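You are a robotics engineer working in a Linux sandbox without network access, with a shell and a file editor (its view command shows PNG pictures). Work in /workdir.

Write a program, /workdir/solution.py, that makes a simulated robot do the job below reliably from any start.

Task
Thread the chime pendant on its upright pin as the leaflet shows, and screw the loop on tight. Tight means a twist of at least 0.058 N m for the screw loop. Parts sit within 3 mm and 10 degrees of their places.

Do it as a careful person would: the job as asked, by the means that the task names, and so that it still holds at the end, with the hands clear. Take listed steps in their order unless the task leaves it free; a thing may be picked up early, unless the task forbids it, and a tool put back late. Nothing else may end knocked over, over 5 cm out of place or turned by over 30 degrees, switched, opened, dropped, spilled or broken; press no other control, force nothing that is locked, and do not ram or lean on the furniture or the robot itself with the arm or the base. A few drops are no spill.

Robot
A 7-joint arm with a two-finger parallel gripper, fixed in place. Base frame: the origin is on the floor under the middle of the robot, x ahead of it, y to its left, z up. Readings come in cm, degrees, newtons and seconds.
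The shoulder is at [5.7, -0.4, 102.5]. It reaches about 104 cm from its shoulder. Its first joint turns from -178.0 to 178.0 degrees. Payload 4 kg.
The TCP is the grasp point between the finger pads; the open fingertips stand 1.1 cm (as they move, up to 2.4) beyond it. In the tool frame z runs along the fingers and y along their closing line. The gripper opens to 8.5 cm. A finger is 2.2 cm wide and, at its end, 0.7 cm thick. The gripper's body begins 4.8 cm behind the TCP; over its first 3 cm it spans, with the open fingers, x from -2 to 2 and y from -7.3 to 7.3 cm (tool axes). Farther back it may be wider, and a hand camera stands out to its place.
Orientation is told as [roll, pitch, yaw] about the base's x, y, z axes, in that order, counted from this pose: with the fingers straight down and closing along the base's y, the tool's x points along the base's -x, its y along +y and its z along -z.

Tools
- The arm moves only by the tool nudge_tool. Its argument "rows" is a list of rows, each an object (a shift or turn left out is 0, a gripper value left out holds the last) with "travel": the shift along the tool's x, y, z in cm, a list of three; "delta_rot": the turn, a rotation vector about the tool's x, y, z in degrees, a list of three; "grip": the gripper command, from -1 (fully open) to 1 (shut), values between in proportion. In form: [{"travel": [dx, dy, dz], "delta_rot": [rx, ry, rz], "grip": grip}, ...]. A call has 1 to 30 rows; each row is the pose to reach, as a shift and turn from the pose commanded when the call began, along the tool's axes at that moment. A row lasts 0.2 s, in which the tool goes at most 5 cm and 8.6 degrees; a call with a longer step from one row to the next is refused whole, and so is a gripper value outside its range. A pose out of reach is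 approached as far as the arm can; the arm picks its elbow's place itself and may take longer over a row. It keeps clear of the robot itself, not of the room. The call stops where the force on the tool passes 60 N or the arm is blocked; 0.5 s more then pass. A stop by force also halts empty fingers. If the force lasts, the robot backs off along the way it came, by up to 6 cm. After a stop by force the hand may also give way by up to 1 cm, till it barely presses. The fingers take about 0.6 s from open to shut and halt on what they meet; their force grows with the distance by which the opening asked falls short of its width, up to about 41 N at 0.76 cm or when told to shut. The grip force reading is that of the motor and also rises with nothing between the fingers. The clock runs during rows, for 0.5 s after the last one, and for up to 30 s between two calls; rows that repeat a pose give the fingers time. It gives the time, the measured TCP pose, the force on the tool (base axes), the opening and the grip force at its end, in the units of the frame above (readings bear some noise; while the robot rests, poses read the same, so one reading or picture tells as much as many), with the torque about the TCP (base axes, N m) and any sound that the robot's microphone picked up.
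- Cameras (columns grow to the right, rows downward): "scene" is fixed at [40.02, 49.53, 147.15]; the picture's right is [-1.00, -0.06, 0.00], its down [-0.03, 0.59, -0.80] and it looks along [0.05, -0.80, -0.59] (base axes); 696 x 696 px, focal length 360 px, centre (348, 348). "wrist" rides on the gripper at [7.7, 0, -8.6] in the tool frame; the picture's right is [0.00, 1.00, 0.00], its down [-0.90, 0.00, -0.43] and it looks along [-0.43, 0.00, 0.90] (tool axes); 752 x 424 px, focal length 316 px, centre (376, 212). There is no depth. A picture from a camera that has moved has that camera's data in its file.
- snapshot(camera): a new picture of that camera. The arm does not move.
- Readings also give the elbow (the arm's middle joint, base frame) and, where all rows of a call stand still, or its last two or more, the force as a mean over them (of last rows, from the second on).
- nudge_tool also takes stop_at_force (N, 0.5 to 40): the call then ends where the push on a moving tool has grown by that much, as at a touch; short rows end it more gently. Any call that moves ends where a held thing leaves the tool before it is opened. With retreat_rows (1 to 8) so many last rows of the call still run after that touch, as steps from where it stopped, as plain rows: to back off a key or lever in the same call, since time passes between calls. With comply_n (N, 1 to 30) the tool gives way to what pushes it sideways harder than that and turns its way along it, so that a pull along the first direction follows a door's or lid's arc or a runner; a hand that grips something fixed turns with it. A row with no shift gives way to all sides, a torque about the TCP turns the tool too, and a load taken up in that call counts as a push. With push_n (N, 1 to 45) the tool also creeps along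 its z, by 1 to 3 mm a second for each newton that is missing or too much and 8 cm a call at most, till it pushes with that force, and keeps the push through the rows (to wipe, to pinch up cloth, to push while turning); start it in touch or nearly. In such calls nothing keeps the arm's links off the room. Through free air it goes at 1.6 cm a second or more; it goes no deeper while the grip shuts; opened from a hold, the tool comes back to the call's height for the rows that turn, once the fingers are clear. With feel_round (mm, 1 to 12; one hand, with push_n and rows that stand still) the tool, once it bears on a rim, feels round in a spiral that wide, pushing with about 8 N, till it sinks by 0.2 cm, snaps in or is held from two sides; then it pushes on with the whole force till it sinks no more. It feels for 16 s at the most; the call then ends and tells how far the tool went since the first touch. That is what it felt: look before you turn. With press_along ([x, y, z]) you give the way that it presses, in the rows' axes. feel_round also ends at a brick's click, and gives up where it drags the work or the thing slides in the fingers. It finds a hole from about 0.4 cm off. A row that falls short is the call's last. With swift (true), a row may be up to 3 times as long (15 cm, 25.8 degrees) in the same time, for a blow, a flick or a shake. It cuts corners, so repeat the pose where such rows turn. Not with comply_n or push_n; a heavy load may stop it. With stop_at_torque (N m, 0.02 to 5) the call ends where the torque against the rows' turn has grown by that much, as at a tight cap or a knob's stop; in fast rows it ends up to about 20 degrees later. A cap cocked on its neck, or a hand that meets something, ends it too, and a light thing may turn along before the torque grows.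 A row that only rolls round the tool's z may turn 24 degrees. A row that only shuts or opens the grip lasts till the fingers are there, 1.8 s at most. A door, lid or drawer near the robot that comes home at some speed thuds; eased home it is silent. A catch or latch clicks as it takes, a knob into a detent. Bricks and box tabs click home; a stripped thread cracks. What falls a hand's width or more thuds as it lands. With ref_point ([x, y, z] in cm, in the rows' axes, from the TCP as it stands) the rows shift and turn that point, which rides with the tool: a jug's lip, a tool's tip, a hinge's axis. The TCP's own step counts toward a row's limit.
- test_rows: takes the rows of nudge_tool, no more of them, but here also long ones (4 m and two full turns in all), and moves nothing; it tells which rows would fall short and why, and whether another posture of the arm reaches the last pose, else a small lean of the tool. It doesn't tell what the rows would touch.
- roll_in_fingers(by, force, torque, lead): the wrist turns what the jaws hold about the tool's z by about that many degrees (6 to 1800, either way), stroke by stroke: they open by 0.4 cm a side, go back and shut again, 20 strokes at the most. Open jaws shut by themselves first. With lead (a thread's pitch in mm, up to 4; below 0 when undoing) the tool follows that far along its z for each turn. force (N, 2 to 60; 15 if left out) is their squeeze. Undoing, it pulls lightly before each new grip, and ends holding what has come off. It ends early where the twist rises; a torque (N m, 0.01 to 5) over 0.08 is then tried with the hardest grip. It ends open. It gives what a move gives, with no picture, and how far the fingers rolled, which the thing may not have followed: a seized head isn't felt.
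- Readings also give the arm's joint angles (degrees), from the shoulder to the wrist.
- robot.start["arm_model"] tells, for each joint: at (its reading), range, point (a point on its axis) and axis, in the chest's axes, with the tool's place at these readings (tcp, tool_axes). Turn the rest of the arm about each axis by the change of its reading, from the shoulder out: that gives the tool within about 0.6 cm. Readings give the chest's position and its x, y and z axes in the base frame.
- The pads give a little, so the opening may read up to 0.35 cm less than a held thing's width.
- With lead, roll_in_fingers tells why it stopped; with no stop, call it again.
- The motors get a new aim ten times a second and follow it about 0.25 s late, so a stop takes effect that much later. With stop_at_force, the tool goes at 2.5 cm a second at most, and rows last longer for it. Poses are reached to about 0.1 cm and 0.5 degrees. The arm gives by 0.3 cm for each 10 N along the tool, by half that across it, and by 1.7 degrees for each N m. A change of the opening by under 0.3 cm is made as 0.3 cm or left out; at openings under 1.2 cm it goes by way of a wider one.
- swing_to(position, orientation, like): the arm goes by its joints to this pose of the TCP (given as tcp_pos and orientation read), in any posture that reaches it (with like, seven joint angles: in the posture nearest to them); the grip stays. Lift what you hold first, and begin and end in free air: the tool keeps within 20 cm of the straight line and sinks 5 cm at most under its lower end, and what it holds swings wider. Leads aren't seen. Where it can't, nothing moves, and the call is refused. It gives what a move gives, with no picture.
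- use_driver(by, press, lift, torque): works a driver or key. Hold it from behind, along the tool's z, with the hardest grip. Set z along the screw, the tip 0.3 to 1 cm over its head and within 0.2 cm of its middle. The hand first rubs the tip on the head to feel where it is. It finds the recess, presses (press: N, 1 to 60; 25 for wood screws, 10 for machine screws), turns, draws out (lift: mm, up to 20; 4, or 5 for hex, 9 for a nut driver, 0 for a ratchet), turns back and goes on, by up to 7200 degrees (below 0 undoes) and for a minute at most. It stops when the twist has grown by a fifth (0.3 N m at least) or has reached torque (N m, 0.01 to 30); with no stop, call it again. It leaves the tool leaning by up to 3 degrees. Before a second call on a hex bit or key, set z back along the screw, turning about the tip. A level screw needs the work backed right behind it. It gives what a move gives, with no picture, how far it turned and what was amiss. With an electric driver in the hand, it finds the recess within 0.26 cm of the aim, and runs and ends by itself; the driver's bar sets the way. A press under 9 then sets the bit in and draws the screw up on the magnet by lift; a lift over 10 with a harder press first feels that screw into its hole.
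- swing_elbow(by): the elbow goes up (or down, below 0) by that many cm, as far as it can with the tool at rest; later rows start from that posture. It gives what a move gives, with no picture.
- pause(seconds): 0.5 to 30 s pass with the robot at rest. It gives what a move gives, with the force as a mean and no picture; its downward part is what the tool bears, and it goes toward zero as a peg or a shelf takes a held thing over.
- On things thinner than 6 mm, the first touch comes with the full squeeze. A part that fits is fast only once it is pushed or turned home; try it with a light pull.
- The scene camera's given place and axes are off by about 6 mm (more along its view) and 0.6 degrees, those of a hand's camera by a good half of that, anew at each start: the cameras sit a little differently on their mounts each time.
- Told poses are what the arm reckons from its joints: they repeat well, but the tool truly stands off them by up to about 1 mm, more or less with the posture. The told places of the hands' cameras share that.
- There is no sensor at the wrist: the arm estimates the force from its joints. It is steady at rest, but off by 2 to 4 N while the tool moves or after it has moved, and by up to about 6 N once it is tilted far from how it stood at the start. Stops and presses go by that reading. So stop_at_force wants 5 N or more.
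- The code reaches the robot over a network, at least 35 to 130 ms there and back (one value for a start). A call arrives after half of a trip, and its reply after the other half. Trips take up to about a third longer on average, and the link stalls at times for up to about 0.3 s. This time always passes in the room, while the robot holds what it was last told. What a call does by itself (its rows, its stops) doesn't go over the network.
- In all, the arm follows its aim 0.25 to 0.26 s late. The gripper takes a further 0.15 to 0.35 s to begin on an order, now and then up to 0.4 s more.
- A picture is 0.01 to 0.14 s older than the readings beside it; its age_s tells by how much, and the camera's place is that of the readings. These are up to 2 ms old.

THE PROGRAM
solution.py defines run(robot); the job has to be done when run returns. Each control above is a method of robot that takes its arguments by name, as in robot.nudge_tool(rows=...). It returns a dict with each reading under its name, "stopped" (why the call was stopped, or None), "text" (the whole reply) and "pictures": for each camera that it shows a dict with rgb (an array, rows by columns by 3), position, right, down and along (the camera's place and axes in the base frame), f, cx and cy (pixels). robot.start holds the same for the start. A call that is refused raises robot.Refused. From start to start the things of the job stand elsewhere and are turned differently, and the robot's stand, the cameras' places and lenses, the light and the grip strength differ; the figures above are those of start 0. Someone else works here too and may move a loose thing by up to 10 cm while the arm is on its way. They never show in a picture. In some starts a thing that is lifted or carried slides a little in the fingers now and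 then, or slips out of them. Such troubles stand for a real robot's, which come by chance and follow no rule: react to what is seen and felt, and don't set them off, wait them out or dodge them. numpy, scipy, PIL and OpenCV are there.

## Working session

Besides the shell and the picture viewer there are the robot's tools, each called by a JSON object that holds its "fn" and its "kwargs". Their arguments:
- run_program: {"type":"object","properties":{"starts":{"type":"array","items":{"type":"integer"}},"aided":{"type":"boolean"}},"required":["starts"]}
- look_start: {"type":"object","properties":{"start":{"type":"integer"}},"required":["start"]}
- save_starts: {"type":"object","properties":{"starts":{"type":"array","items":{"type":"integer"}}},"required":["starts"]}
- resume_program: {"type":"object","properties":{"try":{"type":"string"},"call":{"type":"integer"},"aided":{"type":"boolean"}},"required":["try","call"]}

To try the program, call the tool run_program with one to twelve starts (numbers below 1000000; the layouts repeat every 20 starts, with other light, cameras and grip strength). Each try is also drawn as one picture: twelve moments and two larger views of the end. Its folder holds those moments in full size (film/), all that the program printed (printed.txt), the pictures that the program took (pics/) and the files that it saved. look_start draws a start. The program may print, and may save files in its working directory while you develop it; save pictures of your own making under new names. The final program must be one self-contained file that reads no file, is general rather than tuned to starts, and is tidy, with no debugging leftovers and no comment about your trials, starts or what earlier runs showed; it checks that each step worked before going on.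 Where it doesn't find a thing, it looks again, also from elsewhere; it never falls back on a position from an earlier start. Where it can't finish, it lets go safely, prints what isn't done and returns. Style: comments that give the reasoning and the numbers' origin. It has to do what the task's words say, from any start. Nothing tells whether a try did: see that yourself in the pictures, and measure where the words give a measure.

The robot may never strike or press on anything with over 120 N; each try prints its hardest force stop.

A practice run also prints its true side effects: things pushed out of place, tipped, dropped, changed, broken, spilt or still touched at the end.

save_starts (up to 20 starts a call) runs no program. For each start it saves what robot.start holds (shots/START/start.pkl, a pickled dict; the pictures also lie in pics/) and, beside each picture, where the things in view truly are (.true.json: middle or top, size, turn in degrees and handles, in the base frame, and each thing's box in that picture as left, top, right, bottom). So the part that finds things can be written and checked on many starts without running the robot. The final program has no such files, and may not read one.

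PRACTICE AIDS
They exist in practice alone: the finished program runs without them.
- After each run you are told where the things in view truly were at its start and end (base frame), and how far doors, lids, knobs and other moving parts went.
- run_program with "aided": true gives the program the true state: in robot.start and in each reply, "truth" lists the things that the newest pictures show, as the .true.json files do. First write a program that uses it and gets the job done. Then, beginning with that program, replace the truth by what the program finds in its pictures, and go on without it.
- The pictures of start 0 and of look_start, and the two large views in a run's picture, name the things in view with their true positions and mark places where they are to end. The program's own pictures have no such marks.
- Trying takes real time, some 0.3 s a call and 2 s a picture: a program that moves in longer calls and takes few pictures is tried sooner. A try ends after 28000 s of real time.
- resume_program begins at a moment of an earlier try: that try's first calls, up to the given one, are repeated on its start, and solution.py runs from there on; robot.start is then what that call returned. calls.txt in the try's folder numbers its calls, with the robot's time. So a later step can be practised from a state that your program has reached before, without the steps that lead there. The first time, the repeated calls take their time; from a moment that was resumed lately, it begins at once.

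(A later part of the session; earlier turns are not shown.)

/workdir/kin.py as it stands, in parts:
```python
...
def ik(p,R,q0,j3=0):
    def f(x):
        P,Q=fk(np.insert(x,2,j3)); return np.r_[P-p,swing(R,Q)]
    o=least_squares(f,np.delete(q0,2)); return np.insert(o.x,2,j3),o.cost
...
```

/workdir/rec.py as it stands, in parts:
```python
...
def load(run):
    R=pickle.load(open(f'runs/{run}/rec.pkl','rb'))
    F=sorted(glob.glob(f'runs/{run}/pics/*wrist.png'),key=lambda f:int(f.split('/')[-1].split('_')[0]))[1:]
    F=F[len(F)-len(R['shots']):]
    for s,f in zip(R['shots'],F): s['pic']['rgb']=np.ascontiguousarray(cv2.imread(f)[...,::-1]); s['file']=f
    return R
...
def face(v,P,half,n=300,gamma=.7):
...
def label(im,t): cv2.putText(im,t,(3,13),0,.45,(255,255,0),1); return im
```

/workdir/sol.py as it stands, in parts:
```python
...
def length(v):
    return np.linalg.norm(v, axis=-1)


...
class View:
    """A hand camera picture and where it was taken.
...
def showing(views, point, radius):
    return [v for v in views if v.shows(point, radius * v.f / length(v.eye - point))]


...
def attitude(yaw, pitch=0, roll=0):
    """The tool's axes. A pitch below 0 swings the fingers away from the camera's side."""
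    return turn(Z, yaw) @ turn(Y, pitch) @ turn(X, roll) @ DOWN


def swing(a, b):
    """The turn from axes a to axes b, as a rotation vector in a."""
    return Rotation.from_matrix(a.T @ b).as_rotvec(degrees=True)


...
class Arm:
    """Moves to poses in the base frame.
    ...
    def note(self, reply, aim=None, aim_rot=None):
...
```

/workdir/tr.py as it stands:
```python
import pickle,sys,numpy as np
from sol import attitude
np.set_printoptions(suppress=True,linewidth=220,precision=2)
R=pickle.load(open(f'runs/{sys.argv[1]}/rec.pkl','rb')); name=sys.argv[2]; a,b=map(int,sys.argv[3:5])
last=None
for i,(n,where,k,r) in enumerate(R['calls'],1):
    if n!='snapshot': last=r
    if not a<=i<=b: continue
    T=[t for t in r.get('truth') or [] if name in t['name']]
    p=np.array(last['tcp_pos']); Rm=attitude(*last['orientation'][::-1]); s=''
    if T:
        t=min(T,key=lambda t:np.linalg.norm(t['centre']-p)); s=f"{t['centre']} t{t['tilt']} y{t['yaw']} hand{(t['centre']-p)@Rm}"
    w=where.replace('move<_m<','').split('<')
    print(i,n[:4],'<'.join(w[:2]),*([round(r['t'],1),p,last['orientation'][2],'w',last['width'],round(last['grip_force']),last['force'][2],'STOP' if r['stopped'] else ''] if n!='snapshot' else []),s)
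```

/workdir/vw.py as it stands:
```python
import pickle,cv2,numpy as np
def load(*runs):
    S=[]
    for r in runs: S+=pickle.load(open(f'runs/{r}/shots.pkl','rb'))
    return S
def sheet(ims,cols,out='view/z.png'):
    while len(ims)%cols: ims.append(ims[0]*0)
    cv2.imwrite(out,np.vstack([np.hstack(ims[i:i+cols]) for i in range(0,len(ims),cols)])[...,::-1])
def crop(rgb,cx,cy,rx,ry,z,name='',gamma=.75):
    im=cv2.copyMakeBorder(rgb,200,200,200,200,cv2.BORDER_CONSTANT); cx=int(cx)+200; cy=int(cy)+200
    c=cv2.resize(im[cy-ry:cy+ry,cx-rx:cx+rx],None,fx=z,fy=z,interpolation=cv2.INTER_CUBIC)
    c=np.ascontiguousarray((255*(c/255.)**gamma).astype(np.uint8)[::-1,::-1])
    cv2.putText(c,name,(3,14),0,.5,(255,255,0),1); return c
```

```bash
cd /workdir && grep -n -A3 "gilt band" runs/018_start12/log.txt | cut -c1-220 | head; python tr.py 018_start12 "band" 98 112 | cut -c1-170; grep -h "slide" runs/01[78]_start*/log.txt runs/017_start*/printed.txt 2>/dev/null | grep -o "slide [-0-9.]* [-0-9.]*" | sort | uniq -c | sort -k3,3n
```

```text
6:hover gilt band [-0.02  0.01] 2.44 grip [0.05 0.05] 2.16 4.52 17   stop 116 move<_m<travel<carry<thread<add [56.07, -2.2, 109.28] [1.5, 1.8, -1.4] 4.26 stopped in row 7: the held thing left the tool; the commande
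7:found gilt band [57.29  1.14 91.67] 1 2.32
8:hover gilt band [0.16 0.06] 2.06 grip [-0.02 -0.03] 1.7 4.52 20 slide 0.00 0.0 tip [-0.01  0.03] 1.12 slide 0.00 0.0 seat 0.01 2.35 True
9-hover d dome (cap) [0.02 0.02] 1.57 grip [0.03 0.01] 1.04 4.07 17 slide 0.00 0.0 tip [0.01 0.01] 1.16 slide 0.00 0.0 seat -0.13 1.4 True
10-hover luted spacer [-0.03 -0.  ] 1.73 grip [-0.02  0.  ] 1.45 1.41 20 slide 0.00 0.0 tip [-0.01  0.02] 1.08 slide 0.00 0.0 seat -0.12 1.06 True
11-hover rquoise bead [0.02 0.  ] 1.79 grip [-0.06 -0.  ] 1.32 1.48 20 slide -0.02 0.4 tip [ 0.03 -0.  ] 1.06 slide -0.04 0.8 seat -0.2 1.56 True
98 snap picture<view [59.5, 13.5, 92.3] t0 y-90.0 hand[-18.69  -3.93  14.5 ]
99 nudg travel<settle 170.5 [ 55.61  -5.03 105.41] 89.5 w 1.56 18 0.4  [59.5, 13.5, 92.3] t0 y-90.0 hand[-18.59  -3.8   13.06]
100 nudg lower<thread 172.8 [ 55.64  -5.04 104.59] 89.5 w 1.56 17 0.3  [59.5, 13.5, 92.3] t0 y-90.0 hand[-18.59  -3.76  12.24]
101 snap picture<view [59.5, 13.5, 92.3] t0 y-90.0 hand[-18.59  -3.76  12.24]
102 nudg lower<slide_down 176.4 [55.66 -5.01 98.67] 89.5 w 1.56 18 0.1  [59.5, 13.5, 92.3] t0 y-90.0 hand[-18.55  -3.71   6.32]
103 nudg grip<release 177.7 [55.65 -5.01 98.67] 89.5 w 2.17 0 0.2  [59.5, 13.5, 92.3] t0 y-90.0 hand[-18.55  -3.72   6.32]
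104 nudg travel<rise 179.3 [ 55.59  -4.98 106.39] 89.5 w 2.17 0 0.6  [59.5, 13.5, 92.3] t0 y-90.0 hand[-18.54  -3.8   14.04]
105 snap picture<view [59.5, 13.5, 92.3] t0 y-90.0 hand[-18.54  -3.8   14.04]
106 nudg travel<rise 180.7 [ 55.58  -4.98 106.36] 89.5 w 2.17 0 0.6  [59.5, 13.5, 92.3] t0 y-90.0 hand[-18.54  -3.83  14.01]
107 nudg travel<pick 183.4 [ 59.47  13.45 106.46] 34.3 w 5.78 0 0.9  [59.5, 13.5, 92.3] t0 y-90.0 hand[-0.05  0.02 14.16]
108 nudg travel<pick 185.0 [59.54 13.41 97.68] 34.3 w 5.78 0 0.3  [59.5, 13.5, 92.3] t0 y-90.0 hand[-0.02  0.1   5.38]
109 snap picture<view [59.5, 13.5, 92.3] t0 y-90.0 hand[-0.02  0.1   5.38]
110 nudg travel<pick 186.4 [59.5  13.47 95.44] 34.3 w 5.78 0 1.0  [59.5, 13.5, 92.3] t0 y-90.0 hand[-0.02  0.02  3.14]
111 nudg lower<pick 188.2 [59.47 13.53 94.29] 34.3 w 5.78 0 1.1  [59.5, 13.5, 92.3] t0 y-90.0 hand[-0.01 -0.04  1.99]
112 nudg grip<pick 189.3 [59.47 13.52 94.21] 34.3 w 4.52 17 0.7  [59.5, 13.5, 92.4] t1 y-90.0 hand[-0.01 -0.03  1.81]
      2 slide -0.18 0.2
      2 slide -0.06 0.4
      1 slide -0.04 0.2
      3 slide -0.04 0.8
     15 slide -0.04 0.0
      1 slide -0.02 0.0
      2 slide -0.02 0.2
      2 slide -0.02 0.6
      3 slide -0.02 0.8
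     20 slide -0.02 0.4
      1 slide 0.00 0.6
      2 slide 0.00 0.4
    178 slide 0.00 0.0
      1 slide 0.02 0.4
      1 slide 0.04 0.0
      2 slide 0.04 -0.2
      1 slide 0.06 -0.2
      2 slide 0.06 -0.4
      1 slide 0.08 -0.4
```

```bash
cd /workdir && python - <<'E'
import pickle,glob,numpy as np
from sol import attitude
np.set_printoptions(suppress=True,linewidth=220,precision=2)
# slips: time from grasp
for f in sorted(glob.glob('runs/01[678]_start*/rec.pkl')):
    R=pickle.load(open(f,'rb')); t0=None
    for i,(n,w,k,r) in enumerate(R['calls'],1):
        if w.startswith('grip<pick'): t0=r['t']; p0=r['tcp_pos']; i0=i
        if r.get('stopped') and 'left' in r['stopped']:
            print(f,i,'dt',round(r['t']-t0,1),'from',p0,'at',r['tcp_pos'],r['width'],r['stopped'][:30],[round(c[3]['t']-t0,1) for c in R['calls'][i0:i]])
E
grep -l "slide -0.18" runs/01[78]_start*/*.txt; grep -h "slide -0.18" runs/01[78]_start*/*.txt
```

```text
runs/018_start9/log.txt
hover gilt band [-0.06 -0.01] 2.34 grip [ 0.03 -0.01] 2.0 4.52 20 slide -0.18 0.2 tip [0.05 0.05] 1.07 slide -0.18 0.2 seat 0.11 1.92 TrueTraceback (most recent call last):
  File "<stdin>", line 10, in <module>
KeyError: 't'
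```

```bash
cd /workdir && python - <<'E'
import pickle,glob,numpy as np
np.set_printoptions(suppress=True,linewidth=220,precision=2)
for f in sorted(glob.glob('runs/01[678]_start*/rec.pkl')):
    R=pickle.load(open(f,'rb')); t0=None
    for i,(n,w,k,r) in enumerate(R['calls'],1):
        if w.startswith('grip<pick'): t0=r['t']; p0=r['tcp_pos']; i0=i
        if r.get('stopped') and 'left' in r['stopped']:
            print(f,i,'dt',round(r['t']-t0,1),'from',p0,'at',r['tcp_pos'],r['width'],r['stopped'][:30],[round(c[3]['t']-t0,1) for c in R['calls'][i0:i] if 't' in c[3]])
E
python tr.py 018_start9 band 108 124 | cut -c1-170;  python tr.py 018_start12 band 113 124 | cut -c1-170
```

```text
runs/016_start3/rec.pkl 100 dt 9.3 from [69.48, 14.93, 95.1] at [65.47, 22.61, 106.37] 3.81 stopped in row 10: the held th [1.8, 3.4, 6.5, 9.3]
runs/016_start3/rec.pkl 140 dt 8.2 from [59.95, 23.54, 94.69] at [66.49, 16.03, 106.47] 1.29 stopped in row 6: the held thi [1.8, 3.5, 6.3, 8.2]
runs/018_start12/rec.pkl 116 dt 5.8 from [59.47, 13.52, 94.21] at [56.07, -2.2, 109.28] 4.26 stopped in row 7: the held thi [1.8, 3.8, 5.8]
108 snap picture<view [64.5, 8.5, 92.3] t0 y-90.0 hand[-18.68  -3.98  14.09]
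109 nudg travel<pick 179.3 [ 55.03   8.44 106.39] 29.8 w 2.8 0 1.7  [64.5, 8.5, 92.3] t0 y-90.0 hand[-8.25 -4.63 14.1 ]
110 nudg travel<pick 180.9 [55.    8.42 98.17] 29.9 w 2.8 0 0.1  [64.5, 8.5, 92.3] t0 y-90.0 hand[-8.28 -4.66  5.88]
111 snap picture<view [64.5, 8.5, 92.3] t0 y-90.0 hand[-8.28 -4.66  5.88]
112 nudg travel<pick 182.3 [55.03  8.41 96.4 ] 29.9 w 2.8 0 0.7  [64.5, 8.5, 92.3] t0 y-90.0 hand[-8.25 -4.64  4.11]
113 nudg lower<pick 184.3 [55.05  8.45 94.67] 29.9 w 2.8 0 -0.2  [64.5, 8.5, 92.3] t0 y-90.0 hand[-8.22 -4.67  2.37]
114 nudg grip<pick 185.5 [55.06  8.44 94.68] 29.9 w 1.56 20 -0.3  [64.5, 8.5, 92.3] t0 y-90.0 hand[-8.21 -4.65  2.39]
115 snap picture<view [64.5, 8.5, 92.3] t0 y-90.0 hand[-8.21 -4.65  2.39]
116 nudg travel<carry 187.3 [55.05  8.42 95.92] 29.9 w 1.56 20 -0.9  [64.5, 8.5, 92.3] t0 y-90.0 hand[-8.23 -4.64  3.63]
117 nudg travel<rise 188.9 [ 55.07   8.4  106.41] 29.9 w 1.56 20 -0.9  [64.5, 8.5, 92.3] t0 y-90.0 hand[-8.22 -4.59 14.12]
118 nudg travel<carry 191.7 [ 60.53 -10.21 106.77] 90.0 w 1.56 20 2.0  [64.5, 8.5, 92.3] t0 y-90.0 hand[-18.71  -4.    14.46]
119 snap picture<view [64.5, 8.5, 92.3] t0 y-90.0 hand[-18.71  -4.    14.46]
120 nudg travel<settle 193.1 [ 60.59 -10.16 105.38] 89.9 w 1.56 20 1.6  [64.5, 8.5, 92.3] t0 y-90.0 hand[-18.67  -3.9   13.07]
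121 nudg lower<thread 195.4 [ 60.6  -10.14 104.6 ] 90.0 w 1.56 20 2.3  [64.5, 8.5, 92.3] t0 y-90.0 hand[-18.64  -3.92  12.29]
122 snap picture<view [64.5, 8.5, 92.3] t0 y-90.0 hand[-18.64  -3.92  12.29]
123 nudg lower<slide_down 198.9 [ 60.6  -10.13  98.68] 90.0 w 1.56 21 1.2  [64.5, 8.5, 92.3] t0 y-90.0 hand[-18.63  -3.91   6.37]
124 nudg grip<release 200.2 [ 60.6  -10.13  98.69] 90.5 w 2.16 0 1.0  [64.5, 8.5, 92.3] t0 y-90.0 hand[-18.6   -4.07   6.38]
113 snap picture<view [59.5, 13.5, 92.4] t1 y-90.0 hand[-0.01 -0.03  1.81]
114 nudg travel<carry 191.1 [59.48 13.46 95.4 ] 34.3 w 4.52 18 -1.6  [59.5, 13.5, 93.6] t1 y-90.0 hand[-0.04  0.02  1.8 ]
115 nudg travel<rise 193.1 [ 59.44  13.44 106.43] 34.3 w 4.52 17 -0.9  [59.4, 13.5, 104.6] t1 y-90.0 hand[-0.    0.07  1.83]
116 nudg travel<carry 195.1 [ 56.07  -2.2  109.28] 81.1 w 4.26 0 -1.4 STOP [57.3, 1.2, 91.6] t0 y-55.0 hand[-3.43 -0.66 17.71]
117 nudg grip<release 196.3 [ 56.08  -2.2  109.29] 81.2 w 5.13 0 -0.4  [57.3, 1.2, 91.6] t0 y-55.0 hand[-3.45 -0.62 17.71]
118 nudg tour<look 198.9 [ 58.45  -0.92 106.42] 27.4 w 8.51 0 -0.4  [57.3, 1.2, 91.6] t0 y-55.0 hand[ 0.1   2.46 14.81]
119 snap picture<tour [57.3, 1.2, 91.6] t0 y-55.0 hand[ 0.1   2.46 14.81]
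120 nudg tour<look 201.3 [ 51.88  -0.33 106.38] 62.5 w 8.51 0 0.1  [57.3, 1.2, 91.6] t0 y-55.0 hand[-0.76  0.84 15.78]
121 snap picture<tour [57.3, 1.2, 91.6] t0 y-55.0 hand[-0.76  0.84 15.78]
122 nudg tour<look 203.9 [ 56.59  -7.15 106.38] 27.4 w 8.51 0 0.6  [57.3, 1.2, 91.6] t0 y-55.0 hand[ 0.31  1.97 16.87]
123 snap picture<tour [57.3, 1.2, 91.6] t0 y-55.0 hand[ 0.31  1.97 16.87]
124 nudg tour<look 207.9 [ 51.48  -1.6  106.37] 117.7 w 8.51 0 1.1  [57.3, 1.2, 91.6] t0 y-55.0 hand[ 0.25 -2.41 15.94]
```

```bash
cd /workdir && cp p3_job.py p3_v2.py && cp p2_arm.py p2_v2.py && cat sol.py > solution.py && cat >> solution.py <<'E'

def run(robot):
    np.set_printoptions(suppress=True, linewidth=200, precision=2)
    arm = Arm(robot)
    arm.note(robot.swing_to(position=[55, 0, 110], orientation=[0, 0, 90], like=[0, 10, 0, 80, 0, 90, -90]))
    for pos, yaw, pitch in (([55,0,103],130,90),([65,0,94],90,0),([68,20,94],180,-30),([55,0,103],90,90)):
        rot = attitude(yaw, pitch)
        r = robot.test_rows(rows=[{'travel': ((np.array(pos) - arm.aim) @ arm.aim_rot).tolist(), 'delta_rot': swing(arm.aim_rot, rot).tolist()}])
        print({k: v for k, v in r.items() if k != 'pictures'})
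E
cat kin.py | head -50
```

```text
import pickle,numpy as np
from sol import *
np.set_printoptions(suppress=True,linewidth=220,precision=1)
A=pickle.load(open('shots/0/start.pkl','rb'))['arm_model']; CH=np.array([0,0,102.46])
def fk(q):
    R=np.eye(3); t=np.zeros(3)
    for i in range(7):
        r=turn(unit(np.array(A['axis'][i])),q[i]-A['at'][i]); p=np.array(A['point'][i]); t=t+R@(p-r@p); R=R@r
    return R@A['tcp']+t+CH, R@np.array(A['tool_axes']).T
def ik(p,R,q0,j3=0):
    def f(x):
        P,Q=fk(np.insert(x,2,j3)); return np.r_[P-p,swing(R,Q)]
    o=least_squares(f,np.delete(q0,2)); return np.insert(o.x,2,j3),o.cost
if __name__=='__main__':
  from lib1 import PARTS
  import sys
  def cam(p,R): 
    ax=R@np.array([[0,1,0],[-.902,0,-.431],[-.431,0,.902]]).T
    return View(dict(position=p+R@CAMERA,right=ax[:,0],down=ax[:,1],along=ax[:,2],f=316,cx=376,cy=212,rgb=np.zeros((424,752,3))))
  def test(ST,dist,targets,cover=True):
    for pin in targets:
        V=[];Q=[]
        for along,yaw,pitch,roll in ST:
            t=np.array([pin[0]+AHEAD,pin[1]+along,90.9]); az=np.degrees(np.arctan2(t[1],t[0]-6)); R=attitude(az+yaw,pitch,roll); p=t-R@(CAMERA+dist*SIGHT); p[2]=max(p[2],106.4)
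            q,c=ik(p,R,np.array([az,20,0,70,0,90,yaw-180.])); Q.append(q); V.append(cam(p,R))
        Q=np.array(Q); print(pin,'j7',Q[:,6].round().astype(int),'j6max',Q[:,5].max().round(),'j4min',Q[:,3].min().round(),[len(showing(V,np.array([pin[0]+o[1][0],pin[1]+o[1][1],92.3]),o[2]/2+.5)) for o in PARTS] if cover else '',len(showing(V,np.array([*pin,102.3]),1)))
  AHEAD=0
  T=[(50.5,-10),(50.5,5),(65.5,-10),(65.5,5)]
  S=[(-16,35,0,0),(-15,55,-10,-20),(-10,30,-20,0),(0,25,0,0),(6,25,-20,0),(16,25,-12,18),(17,25,-5,0),(15,70,0,0),(0,90,-10,-15),(-12,135,0,0),]
  test(S,27,T)
  C=[(0,30,0,0),(0,65,-12,-18),(0,30,-18,18),(0,120,0,-15)]
  test(C,24,[(42,-33),(42,28),(72,-30),(72,27),(55,0)],False)
```

{"fn": "run_program", "kwargs": {"starts": [0], "aided": true}}

```text
start 0: the program ran to its end; ended at 3 s after 5 calls; force stops 0; side effects: none; picture: runs/019_start0/film.png
truly, at the start (base frame, cm): carnelian bead middle [50.0, 3.0, 92.3], turned -90.0 degrees; fluted spacer middle [50.0, -13.0, 92.1], turned -90.0 degrees; pierced dome middle [59.5, 5.0, 92.6], turned -90.0 degrees; chime ball middle [50.0, 13.5, 92.6], turned -90.0 degrees; gilt band middle [59.5, 13.5, 92.3], turned -90.0 degrees; pierced dome middle [59.5, -15.0, 92.6], turned -90.0 degrees; fluted spacer middle [50.0, -18.2, 92.1], turned -90.0 degrees; turquoise bead middle [55.9, -23.5, 92.4], turned -90.0 degrees; lapis bead middle [50.0, 8.2, 92.3], turned -90.0 degrees; fluted spacer middle [50.0, -23.5, 92.1], turned -90.0 degrees; carnelian bead middle [61.7, -23.5, 92.3], turned -90.0 degrees; screw loop middle [49.3, -5.0, 93.0], turned -90.0 degrees
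truly, at the end (base frame, cm): carnelian bead middle [50.0, 3.0, 92.3], turned -90.0 degrees; pierced dome middle [59.5, 5.0, 92.6], turned -90.0 degrees; chime ball middle [50.0, 13.5, 92.6], turned -90.0 degrees; gilt band middle [59.5, 13.5, 92.3], turned -90.0 degrees; pierced dome middle [59.5, -15.0, 92.6], turned -90.0 degrees; lapis bead middle [50.0, 8.2, 92.3], turned -90.0 degrees; screw loop middle [49.3, -5.0, 93.0], turned -90.0 degrees; pendant pin middle [55.5, -5.0, 96.8], turned -90.0 degrees; bead board middle [55.5, -5.0, 91.4], turned -90.0 degrees; pendant leaflet middle [75.3, -3.1, 102.0], turned -89.0 degrees; medium doming die middle [76.0, 22.0, 92.6], turned -90.0 degrees; chain-nose pliers handle middle [93.6, 0.5, 90.4], turned to 0.0 degrees (shut 0.0, open 28.0); blued steel bar middle [93.6, 5.8, 90.7], turned 89.0 degrees
truly, parts that move: chain-nose pliers handle turns from 0 (shut) to 28 (open) degrees: 0 at the start, 0 to 0 on the way, 0 at the end
: [75.3, -3.1, 102.0], 'size': [38.0, 17.8, 23.9], 'yaw': -89.0, 'tilt': 0, 'foot_top_z': [90.0, 113.9]}, {'name': 'medium doming die', 'centre': [76.0, 22.0, 92.6], 'size': [8.7, 8.7, 5.2], 'yaw': -90.0, 'tilt': 0, 'foot_top_z': [90.0, 95.2]}]}
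{'stopped': None, 'text': 'every row is in reach', 'every row is in reach': '', 'truth': [{'name': 'carnelian bead', 'centre': [50.0, 3.0, 92.3], 'size': [1.3, 1.3, 0.9], 'yaw': -90.0, 'tilt': 0, 'foot_top_z': [91.9, 92.8]}, {'name': 'fluted spacer', 'centre': [50.0, -13.0, 92.1], 'size': [1.4, 1.4, 0.5], 'yaw': -90.0, 'tilt': 0, 'foot_top_z': [91.9, 92.4]}, {'name': 'pierced dome', 'centre': [59.5, 5.0, 92.6], 'size': [4.1, 4.1, 1.5], 'yaw': -90.0, 'tilt': 180, 'foot_top_z': [91.9, 93.4]}, {'name': 'chime ball', 'centre': [50.0, 13.5, 92.6], 'size': [1.6, 1.6, 1.4], 'yaw': -90.0, 'tilt': 0, 'foot_top_z': [91.9, 93.3]}, {'name': 'gilt band', 'centre': [59.5, 13.5, 92.3], 'size': [4.5, 4.5, 0.9], 'yaw': -90.0, 'tilt': 0, 'foot_top_z': [91.9, 92.8]}, {'name': 'pierced dome', 'centre': [59.5, -15.0, 92.6], 'size': [4.1, 4.1, 1.5], 'yaw': -90.0, 'tilt': 0, 'foot_top_z': [91.9, 93.4]}, {'name': 'fluted spacer', 'centre': [50.0, -18.2, 92.1], 'size': [1.4, 1.4, 0.5], 'yaw': -90.0, 'tilt': 0, 'foot_top_z': [91.9, 92.4]}, {'name': 'turquoise bead', 'centre': [55.9, -23.5, 92.4], 'size': [1.5, 1.5, 1.0], 'yaw': -90.0, 'tilt': 0, 'foot_top_z': [91.9, 92.9]}, {'name': 'lapis bead', 'centre': [50.0, 8.2, 92.3], 'size': [1.3, 1.3, 0.9], 'yaw': -90.0, 'tilt': 0, 'foot_top_z': [91.9, 92.8]}, {'name': 'fluted spacer', 'centre': [50.0, -23.5, 92.1], 'size': [1.4, 1.4, 0.5], 'yaw': -90.0, 'tilt': 0, 'foot_top_z': [91.9, 92.4]}, {'name': 'carnelian bead', 'centre': [61.7, -23.5, 92.3], 'size': [1.3, 1.3, 0.9], 'yaw': -90.0, 'tilt': 0, 'foot_top_z': [91.9, 92.8]}, {'name': 'screw loop', 'centre': [49.3, -5.0, 93.0], 'size': [1.3, 1.3, 2.3], 'yaw': -90.0, 'tilt': 0, 'foot_top_z': [91.9, 94.2]}, {'name': 'pendant pin', 'centre': [55.5, -5.0, 96.8], 'size': [1.0, 1.0, 11.1], 'yaw': -90.0, 'tilt':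 0, 'foot_top_z': [91.2, 102.3]}, {'name': 'bead board', 'centre': [55.5, -5.0, 91.4], 'size': [46.0, 17.0, 2.9], 'yaw': -90.0, 'tilt': 0, 'foot_top_z': [90.0, 92.9]}, {'name': 'pendant leaflet', 'centre': [75.3, -3.1, 102.0], 'size': [38.0, 17.8, 23.9], 'yaw': -89.0, 'tilt': 0, 'foot_top_z': [90.0, 113.9]}, {'name': 'medium doming die', 'centre': [76.0, 22.0, 92.6], 'size': [8.7, 8.7, 5.2], 'yaw': -90.0, 'tilt': 0, 'foot_top_z': [90.0, 95.2]}]}
```

```bash
cd /workdir && sed "s/'truth'.*//" runs/019_start0/printed.txt | cut -c1-600; python - <<'E'
from kin import *
for pin in [(50.5,-10),(50.5,5),(65.5,-10),(65.5,5)]:
    az=np.degrees(np.arctan2(pin[1],pin[0]-6))
    for sg in (1,-1):
        q=np.array([az,20,0,70,0,90,-90.])
        for p in (0,20,45,70,90,100) if sg>0 else (0,-20,-40):
            for yaw in (90+p*40/90,):
                R=attitude(yaw,p); q,c=ik(np.array([*pin,104.0])-1.9*R[:,2],R,q); print(pin,p,round(yaw),q.round(),round(c,3)) if p in (45,90,100,-40) else 0
E
```

```text
{'stopped': None, 'text': 'every row is in reach', 'every row is in reach': '', 
{'stopped': None, 'text': 'every row is in reach', 'every row is in reach': '', 
{'stopped': None, 'text': 'would fall short: row 1 (row 1: joint 6 at its end (1 is at the shoulder); short by 11.1 cm and 36.0 degrees; no clear posture reaches the last pose from here)', 'would fall short': 'row 1 (row 1: joint 6 at its end (1 is at the shoulder); short by 11.1 cm and 36.0 degrees; no clear posture reaches the last pose from here)', 
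{'stopped': None, 'text': 'every row is in reach', 'every row is in reach': '', 
(50.5, -10) 45 110 [  18.   15.    0.  105.   50.   68. -111.] 0.0
(50.5, -10) 90 130 [  33.   38.    0.  138.   97.   90. -177.] 0.0
(50.5, -10) 100 134 [  31.   51.    0.  142.  101.  103. -193.] 0.0
(50.5, -10) -40 72 [-38.  27.   0.  83. -37.  87. -62.] 0.0
(50.5, 5) 45 110 [  36.   24.    0.   92.   43.   82. -119.] 0.0
(50.5, 5) 90 130 [  52.   42.    0.  119.   79.   94. -162.] 0.0
(50.5, 5) 100 134 [  52.   50.    0.  124.   84.  101. -174.] 0.0
(50.5, 5) -40 72 [-22.  17.   0.  98. -42.  73. -70.] 0.0
(65.5, -10) 45 110 [ 13.  33.   0.  76.  48.  72. -99.] 0.0
(65.5, -10) 90 130 [  21.   44.    0.  113.  107.   83. -158.] 0.0
(65.5, -10) 100 134 [  19.   51.    0.  117.  116.   95. -169.] 0.0
(65.5, -10) -40 72 [-30.  45.   0.  51. -39.  93. -77.] 0.0
(65.5, 5) 45 110 [  27.   41.    0.   62.   45.   86. -104.] 0.0
(65.5, 5) 90 130 [  38.   49.    0.   98.   92.   89. -147.] 0.0
(65.5, 5) 100 134 [  37.   54.    0.  103.  101.   96. -157.] 0.0
(65.5, 5) -40 72 [-16.  36.   0.  68. -41.  78. -82.] 0.0
```

```bash
cd /workdir && python - <<'E'
from kin import *
for off in (105,115,125):
  print(off)
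  for pin in [(50.5,-10),(50.5,5),(65.5,-10),(65.5,5)]:
    az=np.degrees(np.arctan2(pin[1],pin[0]-6))
    q=np.array([az,20,0,70,0,90,-90.]); o=[]
    for p in (0,20,45,70,90,100):
        R=attitude(az+90+(off-90)*p/90,p); q,c=ik(np.array([*pin,102.0])-1.9*R[:,2],R,q)
        if p>=90: o.append(q.round())
    print('  ',pin,*o)
E
```

```text
105
   (50.5, -10) [  28.   51.    0.   98.   68.  103. -152.] [  28.   57.    0.  100.   72.  108. -158.]
   (50.5, 5) [  47.   51.    0.   99.   67.  103. -153.] [  47.   57.    0.  101.   71.  108. -159.]
   (65.5, -10) [  22.   62.    0.   69.   79.  102. -132.] [  22.   66.    0.   71.   86.  107. -137.]
   (65.5, 5) [  36.   61.    0.   71.   79.  102. -133.] [  36.   66.    0.   73.   86.  107. -138.]
115
   (50.5, -10) [  30.   48.    0.  109.   73.   97. -158.] [  30.   55.    0.  111.   78.  103. -166.]
   (50.5, 5) [  50.   47.    0.  110.   73.   97. -159.] [  50.   54.    0.  113.   77.  103. -167.]
   (65.5, -10) [  23.   56.    0.   84.   84.   95. -140.] [  23.   61.    0.   87.   92.  101. -147.]
   (65.5, 5) [  38.   56.    0.   85.   84.   95. -141.] [  37.   61.    0.   88.   91.  101. -148.]
125
   (50.5, -10) [  32.   45.    0.  120.   80.   93. -165.] [  32.   53.    0.  123.   85.  100. -176.]
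   (50.5, 5) [  52.   45.    0.  121.   79.   93. -166.] [  52.   53.    0.  124.   84.  100. -177.]
   (65.5, -10) [  23.   51.    0.   97.   92.   89. -148.] [  23.   57.    0.  100.  100.   97. -158.]
   (65.5, 5) [  38.   51.    0.   98.   92.   89. -149.] [  37.   57.    0.  102.  100.   97. -158.]
```

```bash
cd /workdir && ls runs/018_start12/ runs/018_start12/film | head -30; python - <<'E'
from rec import *
from sol import *
R=load('018_start12'); c,y,b=R['board']
V=[View(s['pic'],R['mount'],R['drift'],b) for s in R['shots']]
pin=np.array([55.5,-5,90.9]); ims=[]
late=V[-14:]
for name,off in (('band',(4,18.5)),('cup',(4,10)),('cap',(4,-10)),('loop',(-6.2,0)),('carn',(-5.5,8)),('spacer',(-5.5,-8)),('block',(0,0)),('carn2',(6.2,-18.5))):
    P=pin+[*off,0.5]; vs=sorted(showing(late,P,2.5),key=lambda v:length(v.eye-P))
    if vs: im,to=face(vs[0],P,3.2,300); ims.append(label(im,name))
sheet(ims,4)
E
```

```text
runs/018_start12/:
calls.txt
film
film.png
log.txt
pics
printed.txt
rec.pkl
solution.py

runs/018_start12/film:
00_0s.png
01_36s.png
02_81s.png
03_104s.png
04_134s.png
05_169s.png
06_201s.png
07_253s.png
08_315s.png
09_394s.png
10_562s.png
11_723s.png
```

View /workdir/view/z.png

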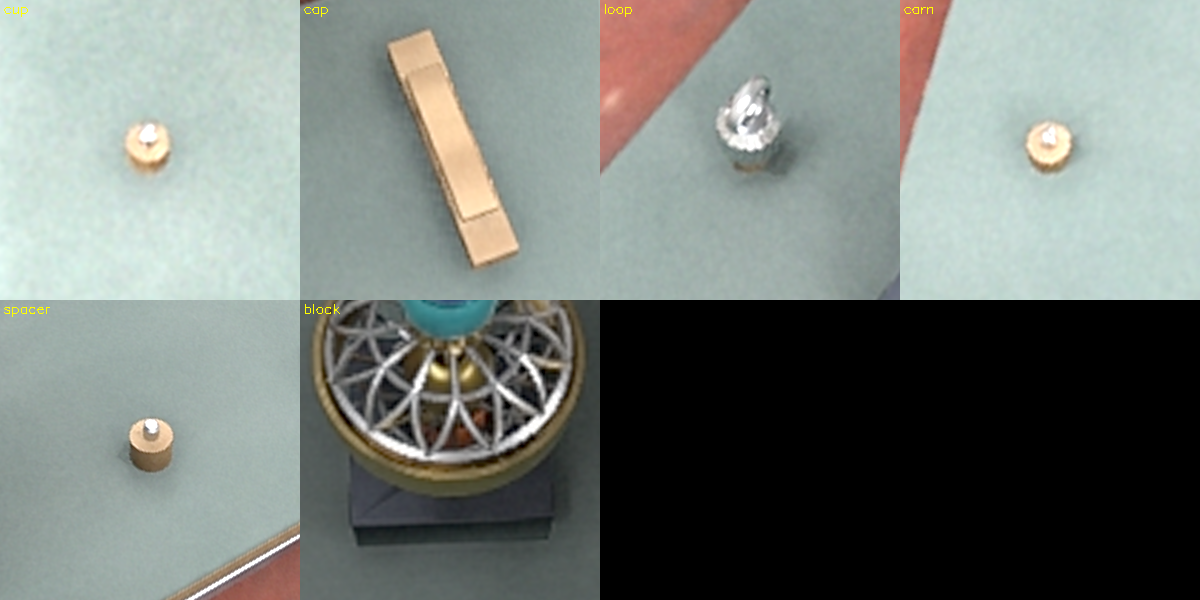

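```bash
cd /workdir && python tr.py 018_start9 band 130 146 | cut -c1-170; python - <<'E'
import json,glob
import pickle,numpy as np
for s in range(20):
    try:
        T=[t for f in glob.glob(f'shots/{s}/pics/*.true.json') for t in (lambda j:j if isinstance(j,list) else j.get('things',[]))(json.load(open(f)))]
        print(s,[ (t.get('centre') or t.get('middle')) for t in T if 'board' in t['name']][:1],end='; ')
    except Exception as e: print(s,e)
E
```

```text
130 nudg travel<pick 207.8 [64.52  8.36 95.36] 28.1 w 5.76 0 1.1  [64.5, 8.5, 92.3] t0 y-90.0 hand[-0.06  0.12  3.06]
131 nudg lower<pick 209.4 [64.53  8.47 94.16] 28.1 w 5.76 0 2.5  [64.5, 8.5, 92.3] t0 y-90.0 hand[0.01 0.03 1.86]
132 nudg grip<pick 210.6 [64.54  8.47 94.18] 28.1 w 4.52 20 2.6  [64.5, 8.5, 92.4] t1 y-90.0 hand[0.01 0.04 1.78]
133 snap picture<view [64.5, 8.5, 92.4] t1 y-90.0 hand[0.01 0.04 1.78]
134 nudg travel<carry 212.4 [64.54  8.38 95.35] 28.1 w 4.52 20 -0.5  [64.5, 8.5, 93.6] t1 y-90.0 hand[-0.03  0.12  1.75]
135 nudg travel<rise 214.2 [ 64.52   8.42 106.4 ] 28.0 w 4.52 21 0.9  [64.4, 8.5, 104.3] t0 y-89.0 hand[0.06 0.12 2.1 ]
136 nudg travel<carry 217.0 [ 60.5  -10.17 109.66] 90.1 w 4.52 20 -1.0  [60.5, -10.1, 107.6] t0 y-27.0 hand[-0.07  0.01  2.06]
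137 snap picture<view [60.5, -10.1, 107.6] t0 y-27.0 hand[-0.07  0.01  2.06]
138 nudg travel<settle 219.1 [ 60.49 -10.11 104.91] 90.0 w 4.52 20 0.1  [60.5, -10.1, 102.8] t0 y-27.0 hand[-0.01 -0.    2.11]
139 nudg settle<thread 220.5 [ 60.55 -10.08 104.85] 90.0 w 4.52 20 1.0  [60.5, -10.0, 102.8] t0 y-27.0 hand[-0.08  0.06  2.05]
140 nudg lower<thread 222.8 [ 60.55 -10.09 104.04] 90.0 w 4.52 20 0.8  [60.5, -10.0, 102.0] t0 y-27.0 hand[-0.09  0.06  2.04]
141 snap picture<view [60.5, -10.0, 102.0] t0 y-27.0 hand[-0.09  0.06  2.04]
142 nudg lower<slide_down 226.4 [ 60.59 -10.09  98.23] 90.0 w 4.52 20 1.3  [60.6, -10.0, 96.2] t0 y-27.0 hand[-0.09 -0.01  2.03]
143 nudg grip<release 227.6 [ 60.54 -10.1   98.16] 90.0 w 5.16 0 -0.4  [60.5, -10.0, 96.2] t0 y-27.0 hand[-0.1   0.04  1.96]
144 nudg travel<rise 229.3 [ 60.55 -10.07 106.41] 90.0 w 5.16 0 0.6  [60.5, -10.0, 96.2] t0 y-27.0 hand[-0.05  0.09 10.21]
145 snap picture<view [60.5, -10.0, 96.2] t0 y-27.0 hand[-0.05  0.09 10.21]
146 nudg travel<pick 232.5 [ 64.61 -20.1  106.45] 25.6 w 5.44 0 -2.2  [60.5, -10.0, 96.2] t0 y-27.0 hand[-0.66 10.94 10.19]
0 []; 1 []; 2 []; 3 []; 4 [[50.5, 5.0, 91.4]]; 5 [[55.5, 5.0, 91.4]]; 6 [[55.5, -5.0, 91.4]]; 7 [[50.5, -10.0, 91.4]]; 8 [[50.5, -5.0, 91.4]]; 9 [[60.5, -10.0, 91.4]]; 10 [[50.5, 5.0, 91.4]]; 11 [[55.5, 5.0, 91.4]]; 12 [[55.5, -5.0, 91.4]]; 13 [[50.5, -10.0, 91.4]]; 14 [[50.5, -5.0, 91.4]]; 15 [[60.5, -10.0, 91.4]]; 16 [[50.5, -10.0, 91.4]]; 17 []; 18 [[60.5, -10.0, 91.4]]; 19 []; 
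```

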